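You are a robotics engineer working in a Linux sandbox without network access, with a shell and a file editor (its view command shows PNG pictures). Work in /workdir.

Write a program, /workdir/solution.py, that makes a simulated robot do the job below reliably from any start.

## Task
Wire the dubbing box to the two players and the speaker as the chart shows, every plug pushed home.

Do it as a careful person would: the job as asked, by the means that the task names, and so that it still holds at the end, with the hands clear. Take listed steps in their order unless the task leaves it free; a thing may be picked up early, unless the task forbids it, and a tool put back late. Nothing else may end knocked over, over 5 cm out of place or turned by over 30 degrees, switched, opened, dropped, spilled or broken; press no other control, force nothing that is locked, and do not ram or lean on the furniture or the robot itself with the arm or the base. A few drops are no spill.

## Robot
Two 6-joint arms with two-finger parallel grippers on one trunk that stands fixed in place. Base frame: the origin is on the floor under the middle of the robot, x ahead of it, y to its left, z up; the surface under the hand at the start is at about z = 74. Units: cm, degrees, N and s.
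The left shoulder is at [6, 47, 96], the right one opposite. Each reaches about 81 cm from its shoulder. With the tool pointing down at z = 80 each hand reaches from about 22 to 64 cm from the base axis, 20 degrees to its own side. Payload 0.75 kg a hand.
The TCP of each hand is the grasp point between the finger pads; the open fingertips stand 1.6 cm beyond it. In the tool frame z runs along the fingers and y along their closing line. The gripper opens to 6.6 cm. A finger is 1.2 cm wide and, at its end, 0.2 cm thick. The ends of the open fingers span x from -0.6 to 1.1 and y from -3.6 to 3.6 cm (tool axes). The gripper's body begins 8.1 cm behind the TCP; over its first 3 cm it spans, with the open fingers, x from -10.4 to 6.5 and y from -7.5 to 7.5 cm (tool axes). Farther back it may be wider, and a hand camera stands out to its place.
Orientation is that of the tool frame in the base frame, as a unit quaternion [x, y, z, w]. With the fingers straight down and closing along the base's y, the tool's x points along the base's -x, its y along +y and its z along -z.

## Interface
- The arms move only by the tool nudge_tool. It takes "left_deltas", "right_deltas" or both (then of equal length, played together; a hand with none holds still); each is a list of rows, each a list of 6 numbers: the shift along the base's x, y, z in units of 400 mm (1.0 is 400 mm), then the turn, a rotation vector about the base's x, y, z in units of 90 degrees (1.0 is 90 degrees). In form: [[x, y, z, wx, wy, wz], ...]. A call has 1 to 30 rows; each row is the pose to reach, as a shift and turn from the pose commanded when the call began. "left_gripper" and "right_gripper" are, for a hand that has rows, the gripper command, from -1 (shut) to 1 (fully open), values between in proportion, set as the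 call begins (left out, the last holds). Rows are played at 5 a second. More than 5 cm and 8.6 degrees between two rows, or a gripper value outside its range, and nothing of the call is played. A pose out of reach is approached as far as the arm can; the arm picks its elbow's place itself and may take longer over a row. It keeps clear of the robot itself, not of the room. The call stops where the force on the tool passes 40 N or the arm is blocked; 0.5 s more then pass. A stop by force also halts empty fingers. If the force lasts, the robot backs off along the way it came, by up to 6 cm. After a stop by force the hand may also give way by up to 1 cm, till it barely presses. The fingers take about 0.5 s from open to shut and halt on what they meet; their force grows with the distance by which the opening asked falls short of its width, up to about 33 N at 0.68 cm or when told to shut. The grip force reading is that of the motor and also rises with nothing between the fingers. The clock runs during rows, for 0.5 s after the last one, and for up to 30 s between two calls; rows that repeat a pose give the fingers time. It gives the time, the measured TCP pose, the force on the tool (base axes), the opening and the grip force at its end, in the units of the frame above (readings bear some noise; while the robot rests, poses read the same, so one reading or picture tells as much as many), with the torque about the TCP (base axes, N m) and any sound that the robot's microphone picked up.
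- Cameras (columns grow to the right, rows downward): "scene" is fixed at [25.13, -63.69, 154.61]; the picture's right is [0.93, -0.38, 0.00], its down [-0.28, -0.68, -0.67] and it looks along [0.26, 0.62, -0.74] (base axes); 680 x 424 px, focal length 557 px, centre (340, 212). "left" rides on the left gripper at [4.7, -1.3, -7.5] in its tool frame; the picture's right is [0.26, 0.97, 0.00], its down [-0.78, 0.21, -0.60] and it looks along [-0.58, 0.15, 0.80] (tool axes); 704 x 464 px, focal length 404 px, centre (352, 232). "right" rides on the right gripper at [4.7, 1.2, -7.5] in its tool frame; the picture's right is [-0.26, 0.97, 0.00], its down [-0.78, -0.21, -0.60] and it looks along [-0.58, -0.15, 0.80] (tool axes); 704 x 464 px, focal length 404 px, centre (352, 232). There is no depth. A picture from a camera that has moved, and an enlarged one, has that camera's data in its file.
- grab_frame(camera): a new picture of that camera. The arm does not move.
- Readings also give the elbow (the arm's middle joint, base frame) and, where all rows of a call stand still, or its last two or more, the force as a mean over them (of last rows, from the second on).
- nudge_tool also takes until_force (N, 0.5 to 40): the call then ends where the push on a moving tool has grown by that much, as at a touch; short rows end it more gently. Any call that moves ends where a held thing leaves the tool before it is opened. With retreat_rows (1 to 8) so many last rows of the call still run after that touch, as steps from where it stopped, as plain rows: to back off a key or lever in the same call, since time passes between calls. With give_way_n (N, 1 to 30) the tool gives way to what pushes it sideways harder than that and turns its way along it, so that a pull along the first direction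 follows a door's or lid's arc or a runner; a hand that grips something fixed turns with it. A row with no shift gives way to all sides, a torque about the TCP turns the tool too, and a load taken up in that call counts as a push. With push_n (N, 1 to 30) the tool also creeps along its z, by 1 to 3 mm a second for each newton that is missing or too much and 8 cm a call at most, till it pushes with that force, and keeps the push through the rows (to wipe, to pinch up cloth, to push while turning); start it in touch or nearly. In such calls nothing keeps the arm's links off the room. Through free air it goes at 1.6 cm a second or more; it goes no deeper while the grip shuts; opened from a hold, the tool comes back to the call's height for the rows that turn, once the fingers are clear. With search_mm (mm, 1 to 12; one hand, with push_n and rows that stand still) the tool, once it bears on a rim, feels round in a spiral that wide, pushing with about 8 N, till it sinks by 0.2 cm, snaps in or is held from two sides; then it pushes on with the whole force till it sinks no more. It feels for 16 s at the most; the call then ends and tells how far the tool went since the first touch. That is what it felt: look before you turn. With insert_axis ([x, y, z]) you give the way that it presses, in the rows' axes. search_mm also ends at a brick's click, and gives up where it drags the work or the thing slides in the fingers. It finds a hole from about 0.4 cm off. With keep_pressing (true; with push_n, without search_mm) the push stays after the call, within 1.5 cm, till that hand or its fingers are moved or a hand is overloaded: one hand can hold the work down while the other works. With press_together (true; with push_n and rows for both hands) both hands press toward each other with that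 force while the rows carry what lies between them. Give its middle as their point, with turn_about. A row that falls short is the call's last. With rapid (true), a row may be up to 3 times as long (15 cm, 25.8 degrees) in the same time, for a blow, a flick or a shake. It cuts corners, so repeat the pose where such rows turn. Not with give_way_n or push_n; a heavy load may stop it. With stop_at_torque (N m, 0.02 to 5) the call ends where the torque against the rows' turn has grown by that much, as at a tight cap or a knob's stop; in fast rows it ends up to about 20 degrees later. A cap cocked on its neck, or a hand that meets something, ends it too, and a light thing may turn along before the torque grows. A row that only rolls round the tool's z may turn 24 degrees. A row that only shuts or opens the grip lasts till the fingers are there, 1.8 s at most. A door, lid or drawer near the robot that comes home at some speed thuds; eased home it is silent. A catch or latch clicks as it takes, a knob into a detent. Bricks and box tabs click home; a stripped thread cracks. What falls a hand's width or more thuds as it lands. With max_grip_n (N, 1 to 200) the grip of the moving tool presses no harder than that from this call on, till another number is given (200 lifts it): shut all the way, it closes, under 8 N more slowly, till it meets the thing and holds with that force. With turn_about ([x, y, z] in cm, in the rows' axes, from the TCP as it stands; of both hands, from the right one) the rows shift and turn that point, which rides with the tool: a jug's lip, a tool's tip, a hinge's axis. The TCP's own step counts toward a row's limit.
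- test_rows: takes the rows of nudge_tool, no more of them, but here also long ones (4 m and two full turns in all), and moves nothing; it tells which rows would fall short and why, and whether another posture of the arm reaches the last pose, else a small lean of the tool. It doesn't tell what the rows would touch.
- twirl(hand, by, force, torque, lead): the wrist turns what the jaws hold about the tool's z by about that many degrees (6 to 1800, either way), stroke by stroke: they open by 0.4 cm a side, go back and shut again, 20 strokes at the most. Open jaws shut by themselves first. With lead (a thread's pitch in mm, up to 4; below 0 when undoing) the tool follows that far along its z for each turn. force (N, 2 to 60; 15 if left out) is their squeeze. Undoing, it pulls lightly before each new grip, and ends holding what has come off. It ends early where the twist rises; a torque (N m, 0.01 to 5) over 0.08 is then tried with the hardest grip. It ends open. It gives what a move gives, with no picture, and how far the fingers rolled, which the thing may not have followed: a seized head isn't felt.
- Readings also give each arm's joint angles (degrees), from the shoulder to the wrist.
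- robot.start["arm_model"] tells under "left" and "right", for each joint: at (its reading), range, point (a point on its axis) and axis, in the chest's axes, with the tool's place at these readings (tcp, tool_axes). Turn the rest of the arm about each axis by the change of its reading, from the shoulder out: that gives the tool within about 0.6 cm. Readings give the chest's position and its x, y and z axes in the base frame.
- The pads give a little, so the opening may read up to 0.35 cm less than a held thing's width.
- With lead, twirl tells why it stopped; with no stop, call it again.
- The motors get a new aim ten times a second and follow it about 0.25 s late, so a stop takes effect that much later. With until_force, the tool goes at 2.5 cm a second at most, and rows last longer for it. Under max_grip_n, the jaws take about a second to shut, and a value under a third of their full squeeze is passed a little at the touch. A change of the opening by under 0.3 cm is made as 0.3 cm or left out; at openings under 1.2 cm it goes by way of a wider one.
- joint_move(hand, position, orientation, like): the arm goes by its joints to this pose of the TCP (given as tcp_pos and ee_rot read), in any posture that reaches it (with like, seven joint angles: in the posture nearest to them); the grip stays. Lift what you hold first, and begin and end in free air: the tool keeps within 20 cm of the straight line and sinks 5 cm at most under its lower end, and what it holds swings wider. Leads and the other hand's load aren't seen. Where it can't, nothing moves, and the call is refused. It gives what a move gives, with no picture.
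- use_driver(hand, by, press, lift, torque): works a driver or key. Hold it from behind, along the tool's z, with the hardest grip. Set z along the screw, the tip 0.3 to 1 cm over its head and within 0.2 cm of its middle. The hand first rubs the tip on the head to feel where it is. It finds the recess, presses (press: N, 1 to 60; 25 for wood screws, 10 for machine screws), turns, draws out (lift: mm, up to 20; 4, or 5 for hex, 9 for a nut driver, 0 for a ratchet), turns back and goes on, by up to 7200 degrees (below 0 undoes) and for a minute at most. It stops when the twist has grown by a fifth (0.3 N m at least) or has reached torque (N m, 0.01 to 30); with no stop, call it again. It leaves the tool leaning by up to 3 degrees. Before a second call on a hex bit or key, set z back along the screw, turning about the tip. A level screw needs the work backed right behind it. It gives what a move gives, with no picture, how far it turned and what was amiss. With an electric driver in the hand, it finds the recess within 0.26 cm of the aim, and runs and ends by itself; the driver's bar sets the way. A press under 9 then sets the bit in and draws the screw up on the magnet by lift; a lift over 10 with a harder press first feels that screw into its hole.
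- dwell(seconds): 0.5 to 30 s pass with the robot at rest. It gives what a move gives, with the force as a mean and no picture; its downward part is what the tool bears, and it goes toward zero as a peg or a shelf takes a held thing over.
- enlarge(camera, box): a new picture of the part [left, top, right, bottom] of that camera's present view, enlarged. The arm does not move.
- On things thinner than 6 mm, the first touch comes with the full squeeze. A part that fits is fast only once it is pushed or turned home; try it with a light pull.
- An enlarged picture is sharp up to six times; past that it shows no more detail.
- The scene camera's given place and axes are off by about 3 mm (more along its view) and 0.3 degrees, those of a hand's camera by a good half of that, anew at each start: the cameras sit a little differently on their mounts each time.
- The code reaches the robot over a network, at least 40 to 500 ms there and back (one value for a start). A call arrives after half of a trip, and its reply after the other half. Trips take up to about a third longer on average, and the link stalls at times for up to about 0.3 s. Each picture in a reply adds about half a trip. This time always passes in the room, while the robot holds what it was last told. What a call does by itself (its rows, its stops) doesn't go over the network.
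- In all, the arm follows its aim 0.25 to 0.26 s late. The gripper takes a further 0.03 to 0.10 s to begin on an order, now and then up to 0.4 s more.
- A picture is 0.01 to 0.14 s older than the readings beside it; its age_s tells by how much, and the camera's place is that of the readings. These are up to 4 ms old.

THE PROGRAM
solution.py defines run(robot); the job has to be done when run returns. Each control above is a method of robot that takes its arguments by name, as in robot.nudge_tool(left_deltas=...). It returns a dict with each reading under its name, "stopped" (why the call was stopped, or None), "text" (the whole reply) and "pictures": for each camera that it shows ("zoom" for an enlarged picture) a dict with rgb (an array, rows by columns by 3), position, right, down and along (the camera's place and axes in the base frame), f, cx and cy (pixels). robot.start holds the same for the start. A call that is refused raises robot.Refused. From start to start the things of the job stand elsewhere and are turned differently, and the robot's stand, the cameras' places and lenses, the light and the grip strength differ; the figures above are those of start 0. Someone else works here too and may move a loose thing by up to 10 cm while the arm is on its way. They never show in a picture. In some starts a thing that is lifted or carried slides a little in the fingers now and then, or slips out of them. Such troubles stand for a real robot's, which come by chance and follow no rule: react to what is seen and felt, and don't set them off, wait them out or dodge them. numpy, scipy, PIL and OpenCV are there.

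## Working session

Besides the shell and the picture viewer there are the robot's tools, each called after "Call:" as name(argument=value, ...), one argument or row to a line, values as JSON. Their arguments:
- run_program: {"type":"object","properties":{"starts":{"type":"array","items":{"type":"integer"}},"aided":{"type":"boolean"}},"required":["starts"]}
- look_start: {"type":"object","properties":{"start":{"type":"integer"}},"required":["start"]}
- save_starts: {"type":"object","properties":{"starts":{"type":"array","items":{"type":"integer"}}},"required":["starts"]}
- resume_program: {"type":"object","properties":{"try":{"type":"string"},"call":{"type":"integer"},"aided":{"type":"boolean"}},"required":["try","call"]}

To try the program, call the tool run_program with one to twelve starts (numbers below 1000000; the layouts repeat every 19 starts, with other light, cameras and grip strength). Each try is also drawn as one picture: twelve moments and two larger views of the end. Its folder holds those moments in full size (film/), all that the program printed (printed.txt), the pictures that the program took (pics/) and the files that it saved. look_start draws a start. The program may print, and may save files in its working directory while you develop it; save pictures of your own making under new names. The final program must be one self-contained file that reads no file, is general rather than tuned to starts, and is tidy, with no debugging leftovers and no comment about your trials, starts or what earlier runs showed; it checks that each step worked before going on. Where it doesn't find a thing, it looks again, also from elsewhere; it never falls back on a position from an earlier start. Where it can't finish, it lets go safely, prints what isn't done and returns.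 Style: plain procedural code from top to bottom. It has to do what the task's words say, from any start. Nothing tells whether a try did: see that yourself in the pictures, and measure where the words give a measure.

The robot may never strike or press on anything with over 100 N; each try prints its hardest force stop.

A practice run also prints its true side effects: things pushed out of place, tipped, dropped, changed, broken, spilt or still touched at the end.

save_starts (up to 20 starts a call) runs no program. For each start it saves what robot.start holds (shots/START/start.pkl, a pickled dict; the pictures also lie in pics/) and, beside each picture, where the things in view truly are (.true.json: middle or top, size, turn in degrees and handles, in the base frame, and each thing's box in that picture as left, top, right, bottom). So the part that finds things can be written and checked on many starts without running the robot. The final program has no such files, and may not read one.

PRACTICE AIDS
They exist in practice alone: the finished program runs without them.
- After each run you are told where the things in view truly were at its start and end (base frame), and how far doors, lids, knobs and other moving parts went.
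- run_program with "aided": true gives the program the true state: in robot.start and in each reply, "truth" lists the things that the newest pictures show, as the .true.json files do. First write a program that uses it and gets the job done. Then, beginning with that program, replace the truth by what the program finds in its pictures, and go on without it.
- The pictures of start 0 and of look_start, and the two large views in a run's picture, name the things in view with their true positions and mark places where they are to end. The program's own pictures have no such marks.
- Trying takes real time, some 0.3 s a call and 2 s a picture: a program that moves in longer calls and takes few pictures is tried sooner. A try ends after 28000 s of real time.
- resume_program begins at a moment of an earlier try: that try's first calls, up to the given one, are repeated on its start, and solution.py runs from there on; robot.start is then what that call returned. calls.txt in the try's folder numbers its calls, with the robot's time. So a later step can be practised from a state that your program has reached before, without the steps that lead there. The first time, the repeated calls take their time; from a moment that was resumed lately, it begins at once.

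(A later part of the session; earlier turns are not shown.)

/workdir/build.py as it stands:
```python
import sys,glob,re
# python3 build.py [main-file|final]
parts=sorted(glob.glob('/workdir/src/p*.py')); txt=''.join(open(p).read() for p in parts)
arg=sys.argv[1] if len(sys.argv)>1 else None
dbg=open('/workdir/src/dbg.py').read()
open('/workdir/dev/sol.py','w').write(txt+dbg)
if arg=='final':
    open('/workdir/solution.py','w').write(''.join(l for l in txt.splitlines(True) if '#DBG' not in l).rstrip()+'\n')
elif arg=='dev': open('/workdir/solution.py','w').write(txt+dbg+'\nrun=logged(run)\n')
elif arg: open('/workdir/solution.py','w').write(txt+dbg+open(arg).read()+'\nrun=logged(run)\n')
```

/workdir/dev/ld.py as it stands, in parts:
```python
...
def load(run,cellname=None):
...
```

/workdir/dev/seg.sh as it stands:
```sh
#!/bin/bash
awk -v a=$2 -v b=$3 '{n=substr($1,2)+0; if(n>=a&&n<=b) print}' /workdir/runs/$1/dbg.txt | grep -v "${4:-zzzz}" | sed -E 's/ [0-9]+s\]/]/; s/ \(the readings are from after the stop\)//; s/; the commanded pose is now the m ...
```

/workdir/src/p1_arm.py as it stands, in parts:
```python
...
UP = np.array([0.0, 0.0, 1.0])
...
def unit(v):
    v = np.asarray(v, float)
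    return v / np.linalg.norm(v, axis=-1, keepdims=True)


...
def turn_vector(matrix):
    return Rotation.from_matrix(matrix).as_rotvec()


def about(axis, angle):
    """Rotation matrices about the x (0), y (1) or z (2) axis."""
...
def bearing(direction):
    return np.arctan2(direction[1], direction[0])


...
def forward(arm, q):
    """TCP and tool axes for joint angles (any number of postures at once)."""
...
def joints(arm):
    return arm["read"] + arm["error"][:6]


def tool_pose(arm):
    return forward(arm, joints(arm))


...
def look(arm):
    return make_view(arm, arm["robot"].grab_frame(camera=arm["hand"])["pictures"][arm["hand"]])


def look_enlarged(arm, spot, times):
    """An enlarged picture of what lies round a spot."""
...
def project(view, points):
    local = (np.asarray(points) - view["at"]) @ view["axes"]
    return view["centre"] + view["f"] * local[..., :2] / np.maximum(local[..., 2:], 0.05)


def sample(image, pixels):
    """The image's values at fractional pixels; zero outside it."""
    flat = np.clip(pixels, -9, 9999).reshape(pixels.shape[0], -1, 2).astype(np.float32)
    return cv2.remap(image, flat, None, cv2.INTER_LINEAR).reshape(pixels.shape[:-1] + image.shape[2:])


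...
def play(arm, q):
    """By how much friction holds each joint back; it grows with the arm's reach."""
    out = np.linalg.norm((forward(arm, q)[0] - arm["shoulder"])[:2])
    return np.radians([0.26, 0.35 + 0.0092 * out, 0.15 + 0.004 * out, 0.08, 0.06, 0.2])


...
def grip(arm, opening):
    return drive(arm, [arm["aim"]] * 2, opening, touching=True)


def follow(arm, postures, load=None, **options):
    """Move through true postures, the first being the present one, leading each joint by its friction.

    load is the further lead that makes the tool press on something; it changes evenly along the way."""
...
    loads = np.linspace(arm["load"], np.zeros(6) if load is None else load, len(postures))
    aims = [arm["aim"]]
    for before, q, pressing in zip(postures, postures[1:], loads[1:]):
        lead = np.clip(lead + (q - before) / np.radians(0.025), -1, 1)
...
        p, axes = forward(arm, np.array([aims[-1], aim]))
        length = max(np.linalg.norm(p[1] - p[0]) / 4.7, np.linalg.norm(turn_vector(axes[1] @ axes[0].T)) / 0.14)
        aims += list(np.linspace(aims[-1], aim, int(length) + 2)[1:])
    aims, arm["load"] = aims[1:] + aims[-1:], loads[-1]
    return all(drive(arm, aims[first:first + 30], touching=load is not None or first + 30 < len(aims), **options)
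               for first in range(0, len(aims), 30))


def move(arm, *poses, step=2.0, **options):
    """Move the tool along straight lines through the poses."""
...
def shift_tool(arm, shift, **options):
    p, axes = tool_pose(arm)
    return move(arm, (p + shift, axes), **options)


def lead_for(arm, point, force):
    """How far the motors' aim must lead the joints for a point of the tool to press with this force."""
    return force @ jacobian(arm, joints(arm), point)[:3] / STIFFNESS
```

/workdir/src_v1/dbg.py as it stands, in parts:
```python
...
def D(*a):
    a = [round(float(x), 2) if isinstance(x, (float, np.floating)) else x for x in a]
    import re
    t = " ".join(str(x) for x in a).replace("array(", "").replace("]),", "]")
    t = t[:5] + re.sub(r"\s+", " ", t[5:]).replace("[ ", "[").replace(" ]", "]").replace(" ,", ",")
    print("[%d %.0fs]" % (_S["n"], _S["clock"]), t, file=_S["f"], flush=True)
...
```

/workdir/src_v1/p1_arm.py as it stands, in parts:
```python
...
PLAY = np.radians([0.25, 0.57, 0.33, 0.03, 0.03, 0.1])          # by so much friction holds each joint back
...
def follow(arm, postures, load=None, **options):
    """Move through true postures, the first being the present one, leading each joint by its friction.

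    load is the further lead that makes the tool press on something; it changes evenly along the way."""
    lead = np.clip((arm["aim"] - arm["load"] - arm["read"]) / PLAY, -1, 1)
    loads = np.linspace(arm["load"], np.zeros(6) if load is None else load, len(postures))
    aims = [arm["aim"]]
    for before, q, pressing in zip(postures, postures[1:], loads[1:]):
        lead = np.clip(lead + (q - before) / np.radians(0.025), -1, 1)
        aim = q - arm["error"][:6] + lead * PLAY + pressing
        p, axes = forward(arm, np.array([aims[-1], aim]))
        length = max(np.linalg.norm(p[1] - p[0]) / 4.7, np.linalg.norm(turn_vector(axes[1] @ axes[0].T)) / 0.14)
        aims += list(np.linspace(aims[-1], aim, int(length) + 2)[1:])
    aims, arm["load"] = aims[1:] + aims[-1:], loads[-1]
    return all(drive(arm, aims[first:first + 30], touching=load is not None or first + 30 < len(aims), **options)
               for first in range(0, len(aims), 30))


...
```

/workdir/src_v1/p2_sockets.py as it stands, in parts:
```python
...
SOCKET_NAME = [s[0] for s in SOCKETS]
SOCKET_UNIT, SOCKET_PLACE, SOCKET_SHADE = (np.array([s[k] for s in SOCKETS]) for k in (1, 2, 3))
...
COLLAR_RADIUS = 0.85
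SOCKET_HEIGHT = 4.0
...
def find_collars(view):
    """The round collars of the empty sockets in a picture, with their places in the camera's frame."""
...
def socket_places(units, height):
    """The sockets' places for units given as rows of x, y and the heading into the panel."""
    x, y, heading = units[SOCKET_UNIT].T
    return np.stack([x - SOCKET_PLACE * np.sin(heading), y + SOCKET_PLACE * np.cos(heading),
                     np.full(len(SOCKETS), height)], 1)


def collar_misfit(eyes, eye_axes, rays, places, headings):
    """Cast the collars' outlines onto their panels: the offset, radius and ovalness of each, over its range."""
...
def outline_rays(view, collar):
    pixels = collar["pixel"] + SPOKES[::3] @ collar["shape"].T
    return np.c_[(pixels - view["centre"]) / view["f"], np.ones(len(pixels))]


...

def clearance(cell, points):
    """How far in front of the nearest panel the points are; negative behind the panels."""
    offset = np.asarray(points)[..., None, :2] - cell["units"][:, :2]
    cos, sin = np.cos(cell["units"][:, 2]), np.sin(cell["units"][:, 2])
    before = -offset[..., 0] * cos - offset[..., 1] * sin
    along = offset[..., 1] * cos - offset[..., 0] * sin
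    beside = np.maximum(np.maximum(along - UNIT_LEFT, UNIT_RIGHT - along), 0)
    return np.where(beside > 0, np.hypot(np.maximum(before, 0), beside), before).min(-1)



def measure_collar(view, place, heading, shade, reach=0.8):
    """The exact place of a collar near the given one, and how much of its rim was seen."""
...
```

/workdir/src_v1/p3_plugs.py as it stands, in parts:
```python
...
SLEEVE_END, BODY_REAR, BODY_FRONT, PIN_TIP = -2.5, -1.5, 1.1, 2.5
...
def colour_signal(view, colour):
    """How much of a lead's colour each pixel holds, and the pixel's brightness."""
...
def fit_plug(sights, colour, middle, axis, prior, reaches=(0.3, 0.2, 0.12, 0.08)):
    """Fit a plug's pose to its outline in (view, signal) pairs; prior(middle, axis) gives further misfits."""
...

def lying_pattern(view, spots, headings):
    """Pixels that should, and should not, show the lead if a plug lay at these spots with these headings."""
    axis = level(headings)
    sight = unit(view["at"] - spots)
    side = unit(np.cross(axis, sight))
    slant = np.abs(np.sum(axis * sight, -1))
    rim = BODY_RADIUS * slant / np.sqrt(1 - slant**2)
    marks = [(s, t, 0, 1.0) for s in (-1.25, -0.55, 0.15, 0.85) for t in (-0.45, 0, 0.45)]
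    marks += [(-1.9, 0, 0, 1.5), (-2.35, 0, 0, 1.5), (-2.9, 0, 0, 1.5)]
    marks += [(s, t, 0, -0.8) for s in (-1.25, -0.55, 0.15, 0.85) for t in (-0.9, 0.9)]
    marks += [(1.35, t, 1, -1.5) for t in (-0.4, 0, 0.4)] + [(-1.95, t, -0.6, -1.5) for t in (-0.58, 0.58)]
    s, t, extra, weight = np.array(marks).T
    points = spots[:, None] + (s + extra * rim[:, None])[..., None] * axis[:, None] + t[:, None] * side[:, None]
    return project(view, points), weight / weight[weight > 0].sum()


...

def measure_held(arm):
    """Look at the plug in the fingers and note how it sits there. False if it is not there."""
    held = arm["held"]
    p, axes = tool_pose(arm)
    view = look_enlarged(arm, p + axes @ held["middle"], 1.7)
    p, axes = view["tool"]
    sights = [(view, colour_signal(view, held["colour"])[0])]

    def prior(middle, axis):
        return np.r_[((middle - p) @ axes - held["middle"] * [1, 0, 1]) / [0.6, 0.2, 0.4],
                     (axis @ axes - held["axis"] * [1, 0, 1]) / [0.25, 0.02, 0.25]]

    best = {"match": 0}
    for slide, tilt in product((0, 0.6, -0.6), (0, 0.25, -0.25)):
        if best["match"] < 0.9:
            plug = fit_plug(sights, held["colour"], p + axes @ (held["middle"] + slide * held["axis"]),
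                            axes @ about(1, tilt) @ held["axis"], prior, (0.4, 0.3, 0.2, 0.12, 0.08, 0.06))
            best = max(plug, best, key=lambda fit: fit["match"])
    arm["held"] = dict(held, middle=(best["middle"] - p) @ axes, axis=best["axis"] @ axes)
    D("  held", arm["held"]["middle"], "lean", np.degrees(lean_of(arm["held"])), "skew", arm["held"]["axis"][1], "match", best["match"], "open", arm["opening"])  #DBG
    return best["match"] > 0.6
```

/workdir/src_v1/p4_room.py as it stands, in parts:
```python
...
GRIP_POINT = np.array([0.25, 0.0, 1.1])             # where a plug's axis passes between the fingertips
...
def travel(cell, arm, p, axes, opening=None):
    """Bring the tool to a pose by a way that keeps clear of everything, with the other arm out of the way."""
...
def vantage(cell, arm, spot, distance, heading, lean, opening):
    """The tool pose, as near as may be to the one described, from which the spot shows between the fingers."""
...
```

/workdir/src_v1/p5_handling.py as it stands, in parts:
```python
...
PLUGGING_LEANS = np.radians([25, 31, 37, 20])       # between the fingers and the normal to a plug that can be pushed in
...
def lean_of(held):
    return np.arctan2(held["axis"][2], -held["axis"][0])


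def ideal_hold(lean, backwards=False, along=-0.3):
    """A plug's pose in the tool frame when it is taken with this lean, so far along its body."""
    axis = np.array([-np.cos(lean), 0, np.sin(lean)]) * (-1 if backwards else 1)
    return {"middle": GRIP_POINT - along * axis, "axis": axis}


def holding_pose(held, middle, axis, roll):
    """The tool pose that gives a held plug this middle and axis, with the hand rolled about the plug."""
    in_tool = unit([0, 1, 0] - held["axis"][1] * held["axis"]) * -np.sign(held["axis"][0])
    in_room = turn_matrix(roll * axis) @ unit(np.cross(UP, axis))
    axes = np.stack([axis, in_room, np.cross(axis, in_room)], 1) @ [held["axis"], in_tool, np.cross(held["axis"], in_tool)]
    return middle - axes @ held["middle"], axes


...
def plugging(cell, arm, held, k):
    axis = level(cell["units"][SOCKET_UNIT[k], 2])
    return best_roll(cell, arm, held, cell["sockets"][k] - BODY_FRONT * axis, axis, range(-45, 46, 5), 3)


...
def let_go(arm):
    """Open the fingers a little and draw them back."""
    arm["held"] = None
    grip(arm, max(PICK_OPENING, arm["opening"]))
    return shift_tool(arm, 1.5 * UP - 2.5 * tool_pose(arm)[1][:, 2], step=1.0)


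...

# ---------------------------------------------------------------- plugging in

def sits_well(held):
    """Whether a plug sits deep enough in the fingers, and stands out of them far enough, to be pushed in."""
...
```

```bash
cd /workdir; python3 - <<'E'
s=open('src/p1_arm.py').read()
old=s[s.index('    lead = np.clip((arm["aim"] - arm["load"] - arm["read"]) / PLAY, -1, 1)'):s.index('    aims, arm["load"] = aims[1:] + aims[-1:], loads[-1]')]
new='''    lead = np.clip((arm["aim"] - arm["load"] - arm["read"]) / play(arm, postures[0]), -1, 1)
    loads = np.linspace(arm["load"], np.zeros(6) if load is None else load, len(postures))
    aims = [arm["aim"]]
    for before, q, pressing in zip(postures, postures[1:], loads[1:]):
        lead = np.clip(lead + (q - before) / np.radians(0.025), -1, 1)
        if len(aims) == 1:
            aims.append(arm["read"] + lead * play(arm, before) + loads[0])
        aim = q - arm["error"][:6] + lead * play(arm, q) + pressing
        p, axes = forward(arm, np.array([aims[-1], aim]))
        length = max(np.linalg.norm(p[1] - p[0]) / 4.7, np.linalg.norm(turn_vector(axes[1] @ axes[0].T)) / 0.14)
        aims += list(np.linspace(aims[-1], aim, int(length) + 2)[1:])
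'''
s=s.replace(old,new)
open('src/p1_arm.py','w').write(s)
E
grep -n "PLAY" src/*.py; grep -n "HOME" runs/013_start1/dbg.txt | cut -c1-100; W=110 dev/seg.sh 013_start1 55 125
```

```text
42:[90 119s]   HOME right red 3 2 True [1.49 0.11 -0.03]
88:[161 210s]   HOME left red 2 2 True [1.45 -0.22 0.57]
121:[209 267s]   HOME right white 4 2 True [1.43 0.04 0.]
165:[287 446s]   HOME right yellow 8 0 True [1.51 -0.03 -0.04]
189:[320 494s]   HOME right yellow 9 0 True [1.72 0.11 -0.09]
227:[390 609s]   HOME right blue 7 0 True [1.42 0.02 -0.05]
253:[427 653s]   HOME right blue 10 1 True [1.38 0.03 -0.05]
298:[505 774s]   HOME right orange 6 1 True [1.39 0.04 -0.05]
321:[536 819s]   HOME right orange 11 0 True [1.43 -0.01 -0.05]
346:[569 864s]   HOME left green 0 0 True [2.28 -0.42 -0.02]
377:[617 931s]   HOME right green 5 0 True [1.33 0.08 0.01]
[55]     hover [-0.26 -0.05 -0.16]
[56]     hover [-0.26 0.03 -0.13]
[57]     hover [-0.29 0.02 -0.16]
[58]     hover [-0.41 -0.07 -0.31]
[59]     hover [-0.5 -0.03 -0.23]
[60]     hover [-0.43 0.19 0.01]
[61]     press 1.5 [0.03 0.31 0.31] [-19.68 -13.63 4.8]
[64]     press 0 [-0.88 0.26 0.4] [11.19 9.52 -4.9]
[66]   held [-0.02 -0.11 1.34] lean 20.72 skew -0.0 match 1.0 open 1.18
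[67]   collar port 1 [-0.09 0.18 0.12] 0.97 roll 20.0 cost 1.09 [44. 63. 53. -5. 34. 52.]
[68]     hover [0.01 -0.27 0.2]
[69]     hover [-0.48 -0.12 -0.2]
[70]     hover [-0.31 0.1 0.07]
[71]     hover [-0.37 0.05 0.03]
[72]     press 1.5 [0.03 0.5 0.04] [-12.09 -7.22 5.7]
[75]     press 0 [-1.24 0.68 -0.46] [12.59 10.22 -4.1]
[77]   held [-0.01 -0.1 1.28] lean 18.39 skew -0.0 match 1.0 open 1.18
[78]   collar port 1 [-0.13 0.15 0.1] 1.0 roll 20.0 cost 1.22 [44. 64. 52. -1. 36. 48.]
[79]     hover [-0.26 0.15 0.28]
[80]     hover [-0.42 0.03 -0.12]
[81]     hover [-0.45 -0.01 -0.06]
[82]     press 1.5 [0.29 0.01 -0.01] [-5.5 -3.01 1.3]
[83]     press 4 [0.42 0.04 0.02] [-13.28 -12.82 0.7]
[84]     press 7 [0.5 0.04 0.] [-14.49 -7.12 -1.]
[85]     press 6.0 [0.79 0.04 -0.01] [-17.78 -11.92 0.5]
[86]     press 8.0 [0.97 0.1 -0.05] [-20.98 -17.63 2.]
[87]    !! right ['heard: snap'] [55.31 -3.66 79.12]
[87]     press 12.0 [1.36 0.13 -0.04] [-23.08 -12.43 1.8]
[88]     press 14.0 [1.53 0.25 -0.05] [-33.17 -18.75 4.]
[90]   held [0.01 -0.1 1.28] lean 18.61 skew -0.01 match 0.97 open 1.18
[90]   HOME right red 3 2 True [1.49 0.11 -0.03]
[98]  found red 3 [([55.2, -7.1, 74.7] 48, 0.7), ([56.5, -5.7, 74.5] 64, 0.63)] [[55.0, -3.5, 78.2], [54.5, -7
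[98]  PLAN red left direct tape RIGHT [25. 0. 0.] inf
[100]   tow 13 1.86 7 {'middle': [49.48, -14.49, 74.62] 'axis': [0.8, 0.6, 0.])}
[100]   pull 2.88 [-15.97 5.81 0.]
[104]   cord grip [-0.37 0.48 0.23] 0.31 [-10.56 -7.12 8.76]
[109]  found red 1 [([36.9, -14.3, 74.5] -52, 1.0)] [[54.9, -3.5, 78.2], [36.0, -14.2, 74.7]]
[112]   close 1.2 [([37.17, -14.56, 74.29] -53, 1.0)] [[54.9, -3.5, 78.2], [36.0, -14.2, 74.7]]
[112]  PLAN red left direct tape RIGHT [37. 0. 0.] 2.62
[114]   pick along -0.3 clutter 0.0 refit [-0.11 0.12 0.15] h 0.42 pitch -0.05 1.0 1.0
[116]   down [0.1 0.06 0.2] [-4.5 10.4 5.4]
[119]   held [0.18 0.09 1.28] lean 37.81 skew -0.01 match 0.76 open 1.15
[122]   held [0.22 0.08 1.21] lean 38.07 skew -0.01 match 0.8 open 1.15
[123]   collar tape RIGHT [-0.16 -0.06 0.1] 1.0 roll -5.0 cost 1.52 [-51. 66. 53. 42. 41. -81.]
[124]     hover [-0.64 0.05 -1.13]
[125]     hover [-0.52 -0.14 -0.5]
```

```bash
cd /workdir; cat runs/013*/dbg.txt | grep '!!' | sed -E 's/^\[[^]]*\] +!! (left|right) //; s/\] \[[-0-9. ]+\]$//' | sed -E 's/[0-9]+(\.[0-9]+)?/N/g' | sort | uniq -c | sort -rn | cut -c1-330 | head -20
python3 - <<'E'
import json,glob,collections
names=collections.Counter()
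for f in glob.glob('/workdir/shots/*/pics/*.true.json'):
    t=json.load(open(f)); t=t if isinstance(t,list) else t.get('things',t)
    for x in t: names[x['name']]+=1
print(names)
E
```

```text
     36 ['stopped in row N (right hand): the force on the tool passed its limit at N N (the readings are from after the stop); the commanded pose is now the measured one'
     35 ['heard: snap'
     16 ['stopped in row N (left hand): the force on the tool passed its limit at N N (the readings are from after the stop); the commanded pose is now the measured one'
      4 ['stopped in row N (right hand): the held thing left the tool; the commanded pose is now the measured one'
      1 ['stopped in row N (left hand): the held thing left the tool; the commanded pose is now the measured one'
      1 ['heard: snap', 'stopped in row N (right hand): the force on the tool passed its limit at N N (the readings are from after the stop); the commanded pose is now the measured one'
Counter({'white plug': 120, 'red plug': 120, 'yellow plug': 120, 'blue plug': 120, 'green plug': 117, 'green lead': 60, 'white lead': 60, 'red lead': 60, 'yellow lead': 60, 'blue lead': 60, 'orange lead': 60, 'orange plug': 3})
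```

```bash
cd /workdir; mv src/p6_job.py src/p7_job.py; python3 - <<'E'
s=open('src/p5_handling.py').read()
i=s.index('\n\n# ---------------------------------------------------------------- plugging in')
open('src/p5_handling.py','w').write(s[:i])
E
cat > src/p6_plugging.py <<'E'


# ---------------------------------------------------------------- plugging in

PIN_LENGTH = PIN_TIP - BODY_FRONT
BODY_PUSH, SLEEVE_PUSH = 14.0, 36.0     # the hardest push (N) with the fingers on a plug's body, and behind it


def socket_axes(cell, k):
    return about(2, cell["units"][SOCKET_UNIT[k], 2])


def seated_middle(cell, k):
    return cell["sockets"][k] - BODY_FRONT * socket_axes(cell, k)[:, 0]


def sits_well(held):
    """Whether a plug sits deep enough in the fingers, and stands out of them far enough, to be pushed in."""
    offset = GRIP_POINT - held["middle"]
    along = offset @ held["axis"]
    return -1.6 < along < 0.45 and (offset - along * held["axis"])[2] > -0.6 and 0.15 < lean_of(held) < 0.85


def pin_offset(arm, socket):
    """Where the held plug's tip is from the socket's mouth: into the panel, to the left, up."""
    p, axes = tool_pose(arm)
    return (p + axes @ (arm["held"]["middle"] + PIN_TIP * arm["held"]["axis"]) - socket["place"]) @ socket["axes"]


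def pin_pose(arm, socket, offset):
    into = socket["axes"][:, 0]
    return holding_pose(arm["held"], socket["place"] + socket["axes"] @ offset - PIN_TIP * into, into, socket["roll"])


def ease_off(arm):
    follow(arm, [joints(arm)] * 3, load=np.zeros(6))


def line_up(arm, socket):
    """Bring the pin before the hole in short steps, all one way, so that no joint has to turn back at the end."""
    for _ in range(4):
        for depth in (-1.2, -0.95, -0.7, -0.48, -0.28):
            if not move(arm, pin_pose(arm, socket, [depth, 0, 0])):
                return False
            D("    hover", pin_offset(arm, socket))  #DBG
        if np.linalg.norm(pin_offset(arm, socket)[1:]) < 0.15:
            break
    return True


def enter(arm, socket):
    """Start the pin into its hole with a light push. False if it bears on the panel."""
    for depth, force in ((0.15, 0), (0.45, 1), (0.65, 3), (0.7, 6)):
        load = lead_for(arm, GRIP_POINT, force * socket["axes"][:, 0])
        going = move(arm, pin_pose(arm, socket, [min(depth, pin_offset(arm, socket)[0] + 0.45), 0, 0]), step=0.25, load=load)
        reached, *aside = pin_offset(arm, socket)
        D("    enter", force, pin_offset(arm, socket), arm["force"] @ socket["axes"])  #DBG
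        if not going or reached > 0.55 or (force and np.linalg.norm(aside) > 0.3):
            break
    return reached > 0.38


def push(arm, into, force, hardest, farthest):
    """Push the plug in the fingers harder step by step. True when it is heard to snap home."""
    start, snapped = tool_pose(arm)[0], False
    for _ in range(24):
        before = tool_pose(arm)[0]
        shift_tool(arm, 0.15 * into, load=lead_for(arm, GRIP_POINT, force * into))
        D("    push", force, (tool_pose(arm)[0] - start) @ about(2, bearing(into)), arm["force"] @ about(2, bearing(into)), arm["opening"])  #DBG
        if snapped:
            break
        snapped = "snap" in arm["told"]
        if not snapped:
            force += 3 * ((tool_pose(arm)[0] - before) @ into < 0.22)
            if force > hardest or (tool_pose(arm)[0] - start) @ into > farthest or arm["opening"] < 0.3:
                break
    ease_off(arm)
    return snapped


def plug_in(cell, arm, k):
    """Carry the held plug to a socket, push it in and let go of it. False if it is still in the fingers, or lost."""
    lost_sight, panel = False, None
    for attempt in range(7):
        cost, roll = plugging(cell, arm, arm["held"], k)
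        if cost == np.inf or not sits_well(arm["held"]):
            D("  can't plug", cost, sits_well(arm["held"]))  #DBG
            return False
        socket = {"place": cell["sockets"][k], "axes": socket_axes(cell, k), "roll": roll}
        into = socket["axes"][:, 0]
        p, axes = pin_pose(arm, socket, about(0, roll) @ [-1.5 - 0.8 * lost_sight, 0.55 * arm["side"] * (-1) ** (attempt // 2 + 1), -0.6])
        if attempt == 0 and not travel(cell, arm, p - 2 * into + 2 * UP, axes):
            return False
        if not (arm["opening"] > 0.9 and move(arm, (p, axes)) and measure_held(arm) and sits_well(arm["held"])):
            return False
        view = look_enlarged(arm, socket["place"], 3.0)
        place, seen = measure_collar(view, socket["place"], bearing(into), SOCKET_SHADE[k])
        D("  collar", SOCKET_NAME[k], (place - cell["sockets"][k]) @ socket["axes"], seen, "roll", np.degrees(roll), "cost", cost, np.degrees(joints(arm)).round())  #DBG
        lost_sight = seen < 0.33
        if lost_sight:
            if shift_tool(arm, 2.5 * UP - 3 * into):
                locate_unit(cell, look(arm), SOCKET_UNIT[k])
            continue
        ray = unit(place - view["at"])
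        socket["place"] = place + ray * (0.15 if panel is None else (panel - place @ into) / (ray @ into))
        if not line_up(arm, socket):
            continue
        if enter(arm, socket):
            home = push(arm, into, 5.0, BODY_PUSH, PIN_LENGTH + 0.6 - pin_offset(arm, socket)[0])
            cell["plugged"][k] = home
            if measure_held(arm) and pin_offset(arm, socket)[0] > PIN_LENGTH + 0.4:
                shift_unit(cell, SOCKET_UNIT[k], socket["axes"] @ (pin_offset(arm, socket) - [PIN_LENGTH, 0, 0]))
            D("  HOME", arm["hand"], arm["held"]["colour"], k, attempt, home, pin_offset(arm, socket))  #DBG
            let_go(arm)
            return True
        ease_off(arm)
        offset = pin_offset(arm, socket)
        panel = socket["place"] @ into + np.clip(offset[0] - 0.03, -0.2, 0.2)
        move(arm, pin_pose(arm, socket, offset * [0, 1, 1] - [1, 0, 0]), step=0.5)
    return False


def look_at_socket(cell, k):
    """A picture of a socket from above, by the arm that has the better view of it."""
    heading = cell["units"][SOCKET_UNIT[k], 2]
    options = [(vantage(cell, arm, seated_middle(cell, k), 16, heading, np.radians(15), 5.5), arm)
               for arm in cell["arms"].values()]
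    (cost, p, axes), arm = min(options, key=lambda option: option[0][0] + 1.5 * option[1]["parked"])
    return look(arm) if cost < np.inf and travel(cell, arm, p, axes, 5.5) else None


def inspect(cell, k, colour):
    """Look at a socket and note whether it is empty, or its plug is not home. Returns the plug, if it shows."""
    view = look_at_socket(cell, k)
    if view is None:
        return None
    empty = locate_unit(cell, view, SOCKET_UNIT[k])
    plug = find_standing(cell, view, k, colour)
    D("  inspect", SOCKET_NAME[k], "empty", empty, "gap", plug["gap"], "match", plug["match"], "rim", plug["rim"], (plug["middle"] - seated_middle(cell, k)) @ socket_axes(cell, k), plug["axis"] @ socket_axes(cell, k))  #DBG
    if k in empty:
        del cell["plugged"][k]
    elif plug["match"] > 0.6:
        if plug["rim"] > 0.25 and not 0.12 < plug["gap"] < 0.4:
            cell["plugged"][k] = plug["gap"] < 0.4
        return plug
    return None


def press_home(cell, k, colour):
    """Push a plug that stands in its socket all the way in, with the fingers round its sleeve, behind its body."""
    for attempt in range(4):
        plug = inspect(cell, k, colour)
        if plug is None or cell["plugged"][k]:
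            return
        into = unit(plug["axis"] * [1, 1, 0])
        options = []
        for arm, lean in product(cell["arms"].values(), PLUGGING_LEANS):
            held = ideal_hold(lean, False, -2.65 - 0.1 * attempt)
            held["middle"] -= [0, 0, 0.45]
            cost, roll = plugging(cell, arm, held, k)
            options.append((cost + 3 * abs(lean - PLUGGING_LEANS[0]) + 5 * arm["parked"], arm, held, roll))
        cost, arm, held, roll = min(options, key=lambda option: option[0])
        if cost == np.inf or not reach_over(cell, arm, plug, held, roll):
            continue
        p, axes = holding_pose(held, plug["middle"], plug["axis"], roll)
        if move(arm, (p, axes), step=0.6, load=np.zeros(6)) and grip(arm, 0) and 0.3 < arm["opening"] < 1.0:
            D("  sleeve", (tool_pose(arm)[0] - p) @ axes, arm["opening"])  #DBG
            look_enlarged(arm, plug["middle"], 1.7)  #DBG
            before = tool_pose(arm)[0]
            cell["plugged"][k] = push(arm, into, 9.0, SLEEVE_PUSH, plug["gap"] + 2.0)
            shift_unit(cell, SOCKET_UNIT[k], max((tool_pose(arm)[0] - before) @ into - plug["gap"] - 0.5, 0) * into)
            look_enlarged(arm, plug["middle"], 1.7)  #DBG
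        D("  pressed", cell["plugged"][k], arm["opening"])  #DBG
        let_go(arm)
        if cell["plugged"][k]:
            return
E
```

```text
(no output)
```

```bash
cd /workdir; python3 - <<'E'
s=open('src/p2_sockets.py').read()
s=s.replace('''def clearance(cell, points):''','''def socket_axes(cell, k):
    """A socket's axes: into the panel, to the left, up."""
    return about(2, cell["units"][SOCKET_UNIT[k], 2])


def shift_unit(cell, owner, shift, turn=0.0):
    cell["units"][owner] += [shift[0], shift[1], turn]
    cell["sockets"] = socket_places(cell["units"], cell["table"] + SOCKET_HEIGHT)
    if np.linalg.norm(shift[:2]) > 0: D("  UNIT", owner, "moved", np.array(shift), np.degrees(turn))  #DBG


def locate_unit(cell, view, owner):
    """Find a unit's empty sockets in a picture, and correct its place by them if it has moved."""
    own, rays = np.flatnonzero(SOCKET_UNIT == owner), {}
    for collar in find_collars(view):
        off = (view["at"] + view["axes"] @ collar["local"] - cell["sockets"][own]) @ socket_axes(cell, own[0])
        off = np.linalg.norm(off / [6.0, 2.0 if len(own) > 1 else 6.0, 1.2], axis=1)
        if off.min() < 1 and collar["shade"] == SOCKET_SHADE[own[0]]:
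            rays[own[off.argmin()]] = outline_rays(view, collar)
    which, spread = list(rays), np.array([1.0, 0.5, 0.05])

    def misfit(x):
        units = cell["units"] + x[:3] * spread
        places = socket_places(units, cell["table"] + SOCKET_HEIGHT + 0.25 * x[3])[which]
        off = collar_misfit(view["at"] + 0 * places, np.array([view["axes"]] * len(which)), np.array(list(rays.values())),
                            places, units[SOCKET_UNIT[which], 2])
        return np.r_[(off / [1e-3, 1e-3, 1.5e-3, 8e-4, 8e-4]).ravel(), x]

    if which:
        change = least_squares(misfit, np.zeros(4), loss="soft_l1", f_scale=4).x[:3] * spread
        if np.linalg.norm(change * [1, 1, 6]) > 0.5:
            shift_unit(cell, owner, change[:2], change[2])
    return which


def clearance(cell, points):''')
s=s.replace('before).min(-1)\n\n\n\n','before).min(-1)\n\n\n')
open('src/p2_sockets.py','w').write(s)

s=open('src/p6_plugging.py').read()
s=s.replace('''def socket_axes(cell, k):
    return about(2, cell["units"][SOCKET_UNIT[k], 2])


def seated_middle(cell, k):
    return cell["sockets"][k] - BODY_FRONT * socket_axes(cell, k)[:, 0]


''','')
s=s.replace('''    if k in empty:
        del cell["plugged"][k]
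    elif plug["match"] > 0.6:
        if plug["rim"] > 0.25 and not 0.12 < plug["gap"] < 0.4:
            cell["plugged"][k] = plug["gap"] < 0.4
        return plug
    return None
''','''    if plug["match"] > 0.6:
        if plug["rim"] > 0.5 and not 0.12 < plug["gap"] < 0.4:
            cell["plugged"][k] = plug["gap"] < 0.4
        return plug
    if k in empty:
        del cell["plugged"][k]
    return None
''')
old=s[s.index('        if cost == np.inf or not reach_over'):s.index('            D("  sleeve"')]
s=s.replace(old,'''        p, axes = holding_pose(held, plug["middle"], unit(plug["axis"] * [1, 1, 0]), roll)
        if cost == np.inf or not travel(cell, arm, p - 2.8 * axes[:, 2], axes, 3.0):
            continue
        plug = find_standing(cell, look(arm), k, colour)
        D("  above", plug["gap"], plug["match"], plug["rim"], np.degrees(roll), cost)  #DBG
        if plug["match"] < 0.5:
            continue
        into = unit(plug["axis"] * [1, 1, 0])
        p, axes = holding_pose(held, plug["middle"], plug["axis"], roll)
        if close_on(arm, p, axes) and 0.3 < arm["opening"] < 1.0:
''')
s=s.replace('''        into = unit(plug["axis"] * [1, 1, 0])
        options = []
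''','''        options = []
''')
open('src/p6_plugging.py','w').write(s)

s=open('src/p3_plugs.py').read()
s=s.replace('''def measure_held(arm):''','''def seated_middle(cell, k):
    return cell["sockets"][k] - BODY_FRONT * socket_axes(cell, k)[:, 0]


def find_standing(cell, view, k, colour):
    """The plug that stands in a socket, with the gap between its body and the collar."""
    signal, grey = colour_signal(view, colour)
    axes, home = socket_axes(cell, k), seated_middle(cell, k)

    def prior(middle, axis):
        return np.r_[(middle - home)[2] / 0.25, axis @ axes[:, 1:] / [0.15, 0.06]]

    plug = best_fit([(view, signal)], colour, prior, [(home + axes @ [into, aside, 0], axes[:, 0])
                                                      for aside in (0, 0.5, -0.5) for into in (0, -0.6, 0.6, -1.2, 1.3)])
    gaps = np.arange(-0.3, 1.5, 0.025)
    eye = (view["at"] - plug["middle"]) @ axes
    angles = np.arctan2(eye[2], eye[1]) + np.linspace(-1.4, 1.4, 41)
    spokes = np.stack([np.cos(angles), np.sin(angles)], 1) @ axes[:, 1:].T
    centres = plug["middle"] + (BODY_FRONT + gaps)[:, None, None] * plug["axis"]
    inner, outer = (sample(grey, project(view, centres + (COLLAR_RADIUS + d) * spokes)) for d in (-0.06, 0.06))
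    rim = np.tanh(SOCKET_SHADE[k] * np.log((inner + 8) / (outer + 8)) / 0.35).mean(1)
    return dict(plug, gap=gaps[np.argmax(ndimage.gaussian_filter1d(rim, 1.5))], rim=rim.max())


def measure_held(arm):''')
s=s.replace('''def lying_pattern(view, spots, headings):''','''def best_fit(sights, colour, prior, guesses):
    """Fit a plug from one guessed (middle, axis) after another till it fits well."""
    best = {"match": -1}
    for middle, axis in guesses:
        if best["match"] < 0.9:
            plug = fit_plug(sights, colour, middle, axis, prior, (0.4, 0.3, 0.2, 0.12, 0.08, 0.06))
            best = plug if plug["match"] > best["match"] + 0.02 else best
    return best


def lying_pattern(view, spots, headings):''')
old=s[s.index('    best = {"match": 0}\n    for slide, tilt'):s.index('    D("  held"')]
s=s.replace(old,'''    best = best_fit(sights, held["colour"], prior, [(p + axes @ (held["middle"] + slide * held["axis"]),
                                                     axes @ about(1, tilt) @ held["axis"])
                                                    for slide in (0, 0.6, -0.6) for tilt in (0, 0.25, -0.25)])
    if best["match"] > 0.5:
        arm["held"] = dict(held, middle=(best["middle"] - p) @ axes, axis=best["axis"] @ axes)
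''')
open('src/p3_plugs.py','w').write(s)
E
python3 build.py; grep -n "held" runs/013_start*/dbg.txt | awk '{print}' | grep -E "match 0\.[0-6]" | cut -c1-130; grep -E "found white|PLAN white|HOME . * white" runs/013_start*/dbg.txt | cut -c6-200
```

```text
runs/013_start0/dbg.txt:122:[230 413s]   held [0.36 -0.12 1.22] lean 38.5 skew -0.03 match 0.56 open 1.16
runs/013_start0/dbg.txt:131:[256 481s]   held [0.34 0.1 1.21] lean 20.63 skew -0.01 match 0.57 open 1.22
runs/013_start0/dbg.txt:147:[290 553s]   held [0.94 0.02 1.13] lean 5.2 skew 0.02 match 0.46 open 1.13
runs/013_start0/dbg.txt:155:[310 595s]   held [0.26 0.08 1.26] lean 26.11 skew 0.0 match 0.69 open 1.16
runs/013_start0/dbg.txt:192:[375 731s]   held [-1.51 0.33 1.8] lean 48.03 skew 0.01 match 0.52 open 1.16
runs/013_start0/dbg.txt:424:[738 1401s]   held [-0.56 -0.01 1.01] lean -33.31 skew -0.03 match 0.48 open 0.0
runs/013_start13/dbg.txt:66:[126 188s]   held [0.67 0.18 0.92] lean 15.87 skew 0.03 match 0.46 open 1.16
runs/013_start13/dbg.txt:73:[145 227s]   held [-0.15 0.02 1.86] lean 30.78 skew 0.05 match 0.64 open 1.16
runs/013_start13/dbg.txt:74:[148 235s]   held [0.36 -0.01 1.23] lean 24.73 skew -0.01 match 0.69 open 1.17
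runs/013_start13/dbg.txt:92:[175 280s]   held [0.25 0.12 1.47] lean 16.44 skew 0.01 match 0.67 open 1.16
runs/013_start13/dbg.txt:100:[190 305s]   held [-0.09 0.1 1.79] lean 21.09 skew 0.0 match 0.68 open 1.12
runs/013_start13/dbg.txt:189:[317 476s]   held [0.22 0.13 1.78] lean 28.29 skew -0.01 match 0.35 open 1.12
runs/013_start13/dbg.txt:196:[332 503s]   held [-0.09 0.03 2.08] lean 21.28 skew -0.01 match 0.37 open 1.16
runs/013_start13/dbg.txt:218:[374 578s]   held [-0.95 0.21 1.42] lean 15.52 skew 0.04 match 0.68 open 1.16
runs/013_start8/dbg.txt:119:[206 255s]   held [-0.73 0.06 1.76] lean 37.81 skew 0.0 match 0.64 open 1.15
runs/013_start8/dbg.txt:184:[310 383s]   held [-0.84 0.01 1.79] lean 28.07 skew -0.01 match 0.68 open 1.15
runs/013_start8/dbg.txt:204:[345 421s]   held [-0.12 -0.06 1.25] lean 23.21 skew -0.02 match 0.48 open 1.15
runs/013_start8/dbg.txt:445:[787 1186s]   held [0.36 0.49 1.29] lean 28.25 skew 0.0 match 0.38 open 0.0
013_start0/dbg.txt:[219 389s]  found white 5 [([37.6, -5.2, 75.1] 156, 0.9), ([49.9, 23.3, 75.] 110, 0.74), ([48.2, 18.8, 77.7] -84, 0.71), ([52.9, 0.7, 74.7] 20, 0.71), ([44.1, -21.1, 75.] 145, 
013_start0/dbg.txt:[223 402s]  PLAN white right direct port 2 [25. 0. 0.] 3.62
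013_start0/dbg.txt:[239 438s]  found white 2 [([45.8, 12.4, 74.8] 86, 0.93), ([36.1, 1.7, 75.1] 96, 0.86), ([53.6, 13.6, 75.2] 109, 0.76), ([49.9, 23.7, 74.8] 110, 0.75), ([48.5, 21.8, 75.] -79, 
013_start0/dbg.txt:[247 461s]  found white 2 [([45.8, 12.3, 74.9] 86, 1.0), ([54.7, 33.4, 74.8] -120, 0.79), ([55.4, 34.5, 74.9] 59, 0.74), ([50.3, -24.4, 74.9] 122, 0.69), ([46.7, 34., 74.9] 100
013_start0/dbg.txt:[249 466s]  PLAN white left direct tape LEFT [20. 0. -7.] 2.53
013_start0/dbg.txt:[264 499s]  found white 2 [([39.5, 21.8, 74.9] 104, 1.0), ([63.9, 54.4, 74.6] 54, 0.77), ([51.2, 10.9, 75.] -1, 0.71), ([61.6, 25.5, 74.7] -168, 0.68), ([60.3, 25.1, 74.7] -163
013_start0/dbg.txt:[266 505s]  PLAN white left direct tape LEFT [25. 0. 0.] 1.84
013_start0/dbg.txt:[281 535s]  found white 2 [([39.4, 20.2, 75.] 107, 0.99), ([49.6, 11.4, 77.5] -2, 0.77), ([84.6, 59.6, 75.] 164, 0.75), ([61., 25.3, 74.7] 12, 0.67), ([47.9, 42.2, 74.9] -117, 
013_start0/dbg.txt:[283 542s]  PLAN white left direct tape LEFT [25. 0. 0.] 1.73
013_start0/dbg.txt:[298 570s]  found white 2 [([39.7, 22.2, 74.8] 103, 1.0), ([50.2, 10.5, 77.6] -24, 0.77), ([49.2, 1.8, 74.7] -15, 0.75), ([63.3, 25.8, 74.8] 15, 0.7), ([44., 9.8, 78.4] -155, 0
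013_start0/dbg.txt:[300 575s]  PLAN white left direct tape LEFT [25. 0. 0.] 1.77
013_start0/dbg.txt:[329 625s]  found white 1 [([43.7, 7.3, 75.] -142, 0.89), ([52.5, 27.7, 74.9] 80, 0.67), ([52.8, 1.2, 74.8] 8, 0.66), ([53.7, 19.9, 75.] 87, 0.63), ([53.2, 15.5, 74.9] -95, 0.6
013_start0/dbg.txt:[331 631s]  PLAN white left direct port 2 [25. 0. 14.] 9.94
013_start0/dbg.txt:[343 657s]  found white 2 [([36.3, -6.3, 74.7] -70, 0.84), ([43.4, 36.4, 74.9] 60, 0.83), ([43.4, 6.8, 75.] -155, 0.78), ([34., 0.5, 75.1] 104, 0.78), ([45.7, 31.1, 75.] 105, 0
013_start0/dbg.txt:[348 670s]  found white 1 [([36.4, 1.3, 74.8] 100, 0.95), ([45.7, -27.5, 74.9] 125, 0.69), ([61.6, -22.8, 74.9] -29, 0.69), ([40.5, 16.6, 74.9] 77, 0.67), ([53., -43.5, 75.] -8
013_start0/dbg.txt:[350 675s]  PLAN white left direct port 2 [37. 0. -7.] 6.61
013_start0/dbg.txt:[365 710s]  found white 1 [([36.4, 1.2, 74.7] 100, 1.0), ([46.7, 22.8, 74.9] 53, 0.91), ([53.1, -13.4, 75.] -25, 0.74), ([47.3, -19.7, 75.] -55, 0.74), ([43.6, 12.8, 75.] 23, 0
013_start0/dbg.txt:[368 719s]  PLAN white right direct port 2 [25. 0. 0.] 13.03
013_start0/dbg.txt:[381 748s]  found white 1 [([37.2, 0.5, 74.7] 93, 0.94), ([53.9, 14.9, 74.7] -156, 0.72), ([48., 12.8, 74.9] -159, 0.69), ([45.5, -18., 75.] 121, 0.6)] [[54.9, 13.9, 78.2], [37
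013_start0/dbg.txt:[388 766s]  found white 2 [([43.5, 36., 74.9] 59, 0.82), ([43.4, 6.8, 75.] -155, 0.81), ([50., -25.4, 75.] 124, 0.7), ([57.3, 24.2, 74.9] -151, 0.67), ([32., 22.7, 75.8] -116, 
013_start0/dbg.txt:[390 770s]  PLAN white left direct port 2 [37. 0. 0.] 6.78
013_start1/dbg.txt:[166 220s]  found white 1 [([32.9, -12.2, 74.8] 9, 0.96), ([50.6, -47., 74.8] 70, 0.71), ([35.3, -32.8, 74.7] -97, 0.68), ([42.8, -32.9, 74.7] 113, 0.63), ([30.9, -12.3, 74.6] 
013_start1/dbg.txt:[168 222s]  PLAN white right direct port 2 [25. 0. 0.] 2.17
013_start1/dbg.txt:[215 277s]  found white 2 [([37.2, -20.2, 74.6] 84, 0.89), ([59.7, -68.9, 74.8] -57, 0.75), ([86.9, -35.9, 74.6] -86, 0.75), ([88.7, -28.6, 74.7] 77, 0.71), ([49.8, -58.2, 76.3
013_start1/dbg.txt:[221 288s]  found white 2 [([44.8, -1.9, 74.5] 168, 0.98), ([35.4, -31.2, 75.] -106, 0.74), ([55.7, -26.9, 74.7] -25, 0.72), ([56.6, -6.2, 74.5] -162, 0.7), ([54., -7.4, 74.7] 
013_start1/dbg.txt:[225 301s]  found white 1 [([44.9, -1.7, 74.4] 169, 1.0), ([55., -29.7, 74.8] -100, 0.74), ([51.4, 6.4, 76.9] 10, 0.72), ([52.1, 4.7, 74.9] -21, 0.68), ([52.3, -0.9, 74.7] -101
013_start1/dbg.txt:[229 313s]  found white 1 [([44.9, -1.7, 74.4] 168, 0.99), ([52.1, 4.8, 74.9] -21, 0.71), ([52.3, 7.4, 75.1] 17, 0.68), ([45.9, 18.1, 74.7] 94, 0.65), ([55., -30.8, 74.7] -69, 
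013_start1/dbg.txt:[233 325s]  found white 1 [([44.9, -1.7, 74.4] 168, 1.0), ([51.9, -1.5, 75.4] -105, 0.76), ([54.9, -28.4, 75.4] -107, 0.72), ([52.2, 4.8, 74.9] -20, 0.69), ([49.3, -11.9, 74.5]
013_start1/dbg.txt:[237 337s]  found white 1 [([44.9, -1.7, 74.4] 168, 1.0), ([52.2, -1.4, 74.7] -95, 0.7), ([52.1, 6.5, 76.2] -11, 0.68), ([55., -29.5, 74.9] -94, 0.68), ([55.7, 9.3, 74.8] -160,
013_start1/dbg.txt:[241 350s]  found white 1 [([44.9, -1.7, 74.4] 168, 0.99), ([52.2, -1.4, 74.8] -95, 0.7), ([55., -29.8, 74.8] -97, 0.67), ([45.9, 18.5, 74.7] 95, 0.65)] [[55.0, -7.4, 78.2], [4
013_start1/dbg.txt:[245 362s]  found white 1 [([44.9, -1.7, 74.5] 168, 0.99), ([51.7, 6., 76.9] 1, 0.76), ([52.2, -1., 74.6] -100, 0.73), ([52.2, 4.8, 74.9] -19, 0.69), ([44.7, 13., 74.8] -80, 0.
013_start1/dbg.txt:[249 375s]  found white 1 [([44.9, -1.7, 74.5] 169, 0.99), ([52., -1.5, 75.2] -104, 0.76), ([55.4, -29.5, 74.8] -99, 0.74), ([55.7, 9.2, 74.8] -156, 0.72), ([44.7, 13.2, 74.7] 
013_start1/dbg.txt:[253 387s]  found white 1 [([44.9, -1.7, 74.5] 168, 1.0), ([52., -1.5, 75.3] -104, 0.8), ([55., -29.8, 74.8] -97, 0.74), ([55.7, 9.2, 74.8] -160, 0.68), ([44.7, 13.1, 74.7] -81
013_start1/dbg.txt:[257 399s]  found white 1 [([44.8, -1.7, 74.4] 168, 0.99), ([55.1, -29.7, 74.8] -97, 0.7), ([52.2, -1.5, 74.7] -92, 0.7), ([46.3, 18.4, 74.7] 76, 0.62)] [[55.0, -7.4, 78.2], [4
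013_start13/dbg.txt:[117 170s]  found white 1 [([26.8, -34.5, 74.4] 82, 0.97), ([22.8, -33.8, 75.] 81, 0.95), ([48.7, -18.2, 74.8] 15, 0.71), ([37.2, -55.9, 74.8] 126, 0.67)] [[22.9, -33.9, 74.6]
013_start13/dbg.txt:[119 174s]  PLAN white right direct port 2 [25. 0. 0.] 5.5
013_start13/dbg.txt:[135 210s]  found white 2 [([30.7, 1.4, 74.5] -111, 0.96), ([20.7, -31.3, 75.] -142, 0.95), ([25.3, -59.4, 74.8] -80, 0.75), ([45.2, 14.6, 74.9] -156, 0.72), ([48.4, -16.1, 74
013_start13/dbg.txt:[138 218s]  PLAN white left direct tape LEFT [25. 0. 0.] 1.98
013_start13/dbg.txt:[165 263s]  found white 1 [([31.2, -2.1, 74.5] -53, 0.98), ([29.9, 1.5, 74.9] 128, 0.8), ([48.5, -15.3, 74.8] -19, 0.73), ([32.9, 26.4, 74.9] 92, 0.69)] [[21.5, -30.8, 74.7], 
013_start13/dbg.txt:[168 271s]  PLAN white right direct port 2 [25. 0. 0.] 2.59
013_start13/dbg.txt:[181 293s]  found white 1 [([31.1, -9.9, 74.7] -48, 1.0), ([21.4, -30.6, 74.8] -141, 0.9), ([29.6, -6.3, 74.5] 136, 0.78), ([40.2, -30.4, 74.4] -52, 0.66), ([40.8, -22.5, 74.8
013_start13/dbg.txt:[183 296s]  PLAN white right direct port 2 [25. 0. 0.] 1.42
013_start13/dbg.txt:[222 346s]  found white 1 [([21.4, -30.7, 74.9] -153, 0.97), ([25.8, -7., 74.8] 84, 0.87), ([48., -13.2, 74.8] 17, 0.69), ([32., -51.9, 74.8] 125, 0.69), ([37.6, -16.8, 74.8] 
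013_start13/dbg.txt:[224 354s]  PLAN white right direct tape LEFT [25. 0. 7.] 3.86
013_start13/dbg.txt:[308 462s]  found white 1 [([31.3, 1.7, 74.3] 88, 0.91), ([47.2, -15.1, 74.8] -29, 0.72), ([42.7, -20.8, 74.7] 123, 0.7), ([39.6, -0.5, 74.8] 172, 0.67), ([44.8, 13.9, 74.6] 1
013_start13/dbg.txt:[310 467s]  PLAN white right direct tape LEFT [25. 0. 0.] 1.88
013_start13/dbg.txt:[323 489s]  found white 1 [([31.5, 1.3, 74.3] 87, 0.92), ([44.2, -22., 74.8] 124, 0.77), ([45.1, 14.7, 74.9] -154, 0.65), ([47.5, -15., 74.8] -29, 0.62), ([35.4, -23.9, 74.9] 
013_start13/dbg.txt:[325 494s]  PLAN white right direct tape LEFT [25. 0. 0.] 10.16
013_start13/dbg.txt:[338 515s]  found white 1 [([31.1, 1., 74.3] 88, 0.95), ([44.1, -22.1, 74.7] 125, 0.73), ([39.6, -0.5, 74.9] 173, 0.71), ([45.2, 14.6, 74.8] -154, 0.68), ([47.4, -15.2, 74.8] 
013_start13/dbg.txt:[340 520s]  PLAN white right direct tape LEFT [25. 0. 0.] 17.92
013_start13/dbg.txt:[351 544s]  found white 1 [([31.2, -12.2, 74.3] 109, 0.96), ([39.3, 1.7, 75.] 19, 0.71), ([42.1, -29., 74.4] -60, 0.7), ([32.8, -21.5, 74.8] -68, 0.69), ([44., -31.6, 74.8] 11
013_start13/dbg.txt:[353 550s]  PLAN white right direct tape LEFT [25. 0. 0.] 2.81
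013_start8/dbg.txt:[265 328s]  found white 1 [([22.8, -23.9, 75.1] 103, 0.97), ([26.7, -23.1, 74.6] 101, 0.91), ([26.3, -2.3, 75.1] 97, 0.79), ([26.5, -4.7, 75.3] -86, 0.65)] [[22.8, -24.4, 74.6]
013_start8/dbg.txt:[267 332s]  PLAN white right direct port 2 [25. 0. 14.] 4.89
013_start8/dbg.txt:[301 369s]  found white 2 [([26.2, -20.5, 74.6] 141, 0.93), ([26.1, -1.5, 75.] 87, 0.93), ([34.3, -25.4, 74.8] -31, 0.93), ([53.8, -8.4, 75.1] -161, 0.84), ([56.3, -36.6, 75.] 
013_start8/dbg.txt:[303 375s]  PLAN white right direct port 2 [25. 0. 0.] 2.52
013_start8/dbg.txt:[336 411s]  found white 1 [([34.2, -25.3, 75.] -19, 0.97), ([37.3, -21.5, 74.8] 170, 0.84), ([56.3, -36.6, 75.] -19, 0.75), ([37.1, -4.4, 75.1] 80, 0.71), ([49.4, -62.3, 75.1] 
013_start8/dbg.txt:[338 413s]  PLAN white right direct port 2 [25. 0. 0.] 1.39
013_start8/dbg.txt:[351 432s]  found white 1 [([31.1, -25.9, 75.] -55, 0.88), ([36.7, -22.3, 74.8] 154, 0.87), ([58.6, -37.1, 75.] -20, 0.79), ([39.3, -46., 75.] 125, 0.69), ([29.3, -34.8, 79.2] 
013_start8/dbg.txt:[353 437s]  PLAN white right direct port 2 [25. 0. 0.] 2.55
013_start8/dbg.txt:[369 463s]  found white 2 [([28.9, 3.2, 75.1] 117, 0.75), ([57., -36.5, 75.] -13, 0.75), ([42.9, -22.1, 75.] 123, 0.73), ([31.5, 4.8, 75.1] 4, 0.71), ([39.6, -45.9, 75.1] 114, 
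013_start8/dbg.txt:[379 488s]  found white 4 [([36., 11.9, 75.1] -158, 0.78), ([31.7, 28.7, 75.1] 79, 0.74), ([25.3, -10.3, 74.8] -92, 0.73), ([25.3, -8.5, 74.8] 87, 0.72), ([29.8, -1., 75.9] -3,
013_start8/dbg.txt:[384 501s]  found white 2 [([45.3, 16.6, 74.9] 160, 0.8), ([46.2, 9.2, 75.3] -40, 0.79), ([48.8, 18.2, 75.3] -64, 0.77), ([45., 10.3, 75.2] 136, 0.71), ([31.2, 6.2, 75.1] -72, 
013_start8/dbg.txt:[389 520s]  found white 1 [([55.6, 39.8, 75.] 51, 0.87), ([45., 20.6, 75.2] -58, 0.71), ([54.4, 37.8, 75.1] -114, 0.68)] [[29.7, 3.1, 75.0], [28.0, 0.0, 74.7]]
013_start8/dbg.txt:[395 529s]  found white 2 [([80.4, 46.1, 75.1] 171, 0.81), ([44.7, 21.1, 75.1] -60, 0.71), ([48.8, 16.3, 75.] -13, 0.64)] [[29.7, 3.1, 75.0], [28.0, 0.0, 74.7]]
013_start8/dbg.txt:[405 546s]  found white 4 [([44.1, 15.4, 75.2] -39, 0.73), ([31.2, 21.9, 75.2] -76, 0.73), ([31.2, 5.3, 75.] 109, 0.7), ([48.6, 20.5, 75.] 159, 0.67), ([42.5, 16.9, 75.1] 133, 
013_start8/dbg.txt:[407 551s]  PLAN white right direct tape LEFT [25. 0. 0.] 5.24
013_start8/dbg.txt:[417 572s]  found white 3 [([45.4, 2.8, 75.1] -41, 0.76), ([44.2, 3.9, 75.2] 131, 0.76), ([44.6, 14.9, 75.1] -42, 0.73), ([43.6, 15.8, 75.1] 134, 0.72), ([31.2, 22.2, 75.1] -76
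013_start8/dbg.txt:[424 581s]  found white 3 [([27.3, 0.1, 75.] -156, 0.82), ([25.3, -8.3, 75.1] 93, 0.78), ([42.1, 14.4, 75.] 65, 0.75), ([45.4, -5.6, 75.] 133, 0.75), ([31., 24., 75.1] -94, 0.7
013_start8/dbg.txt:[426 587s]  PLAN white right direct port 2 [20. 0. 0.] 5.14
```

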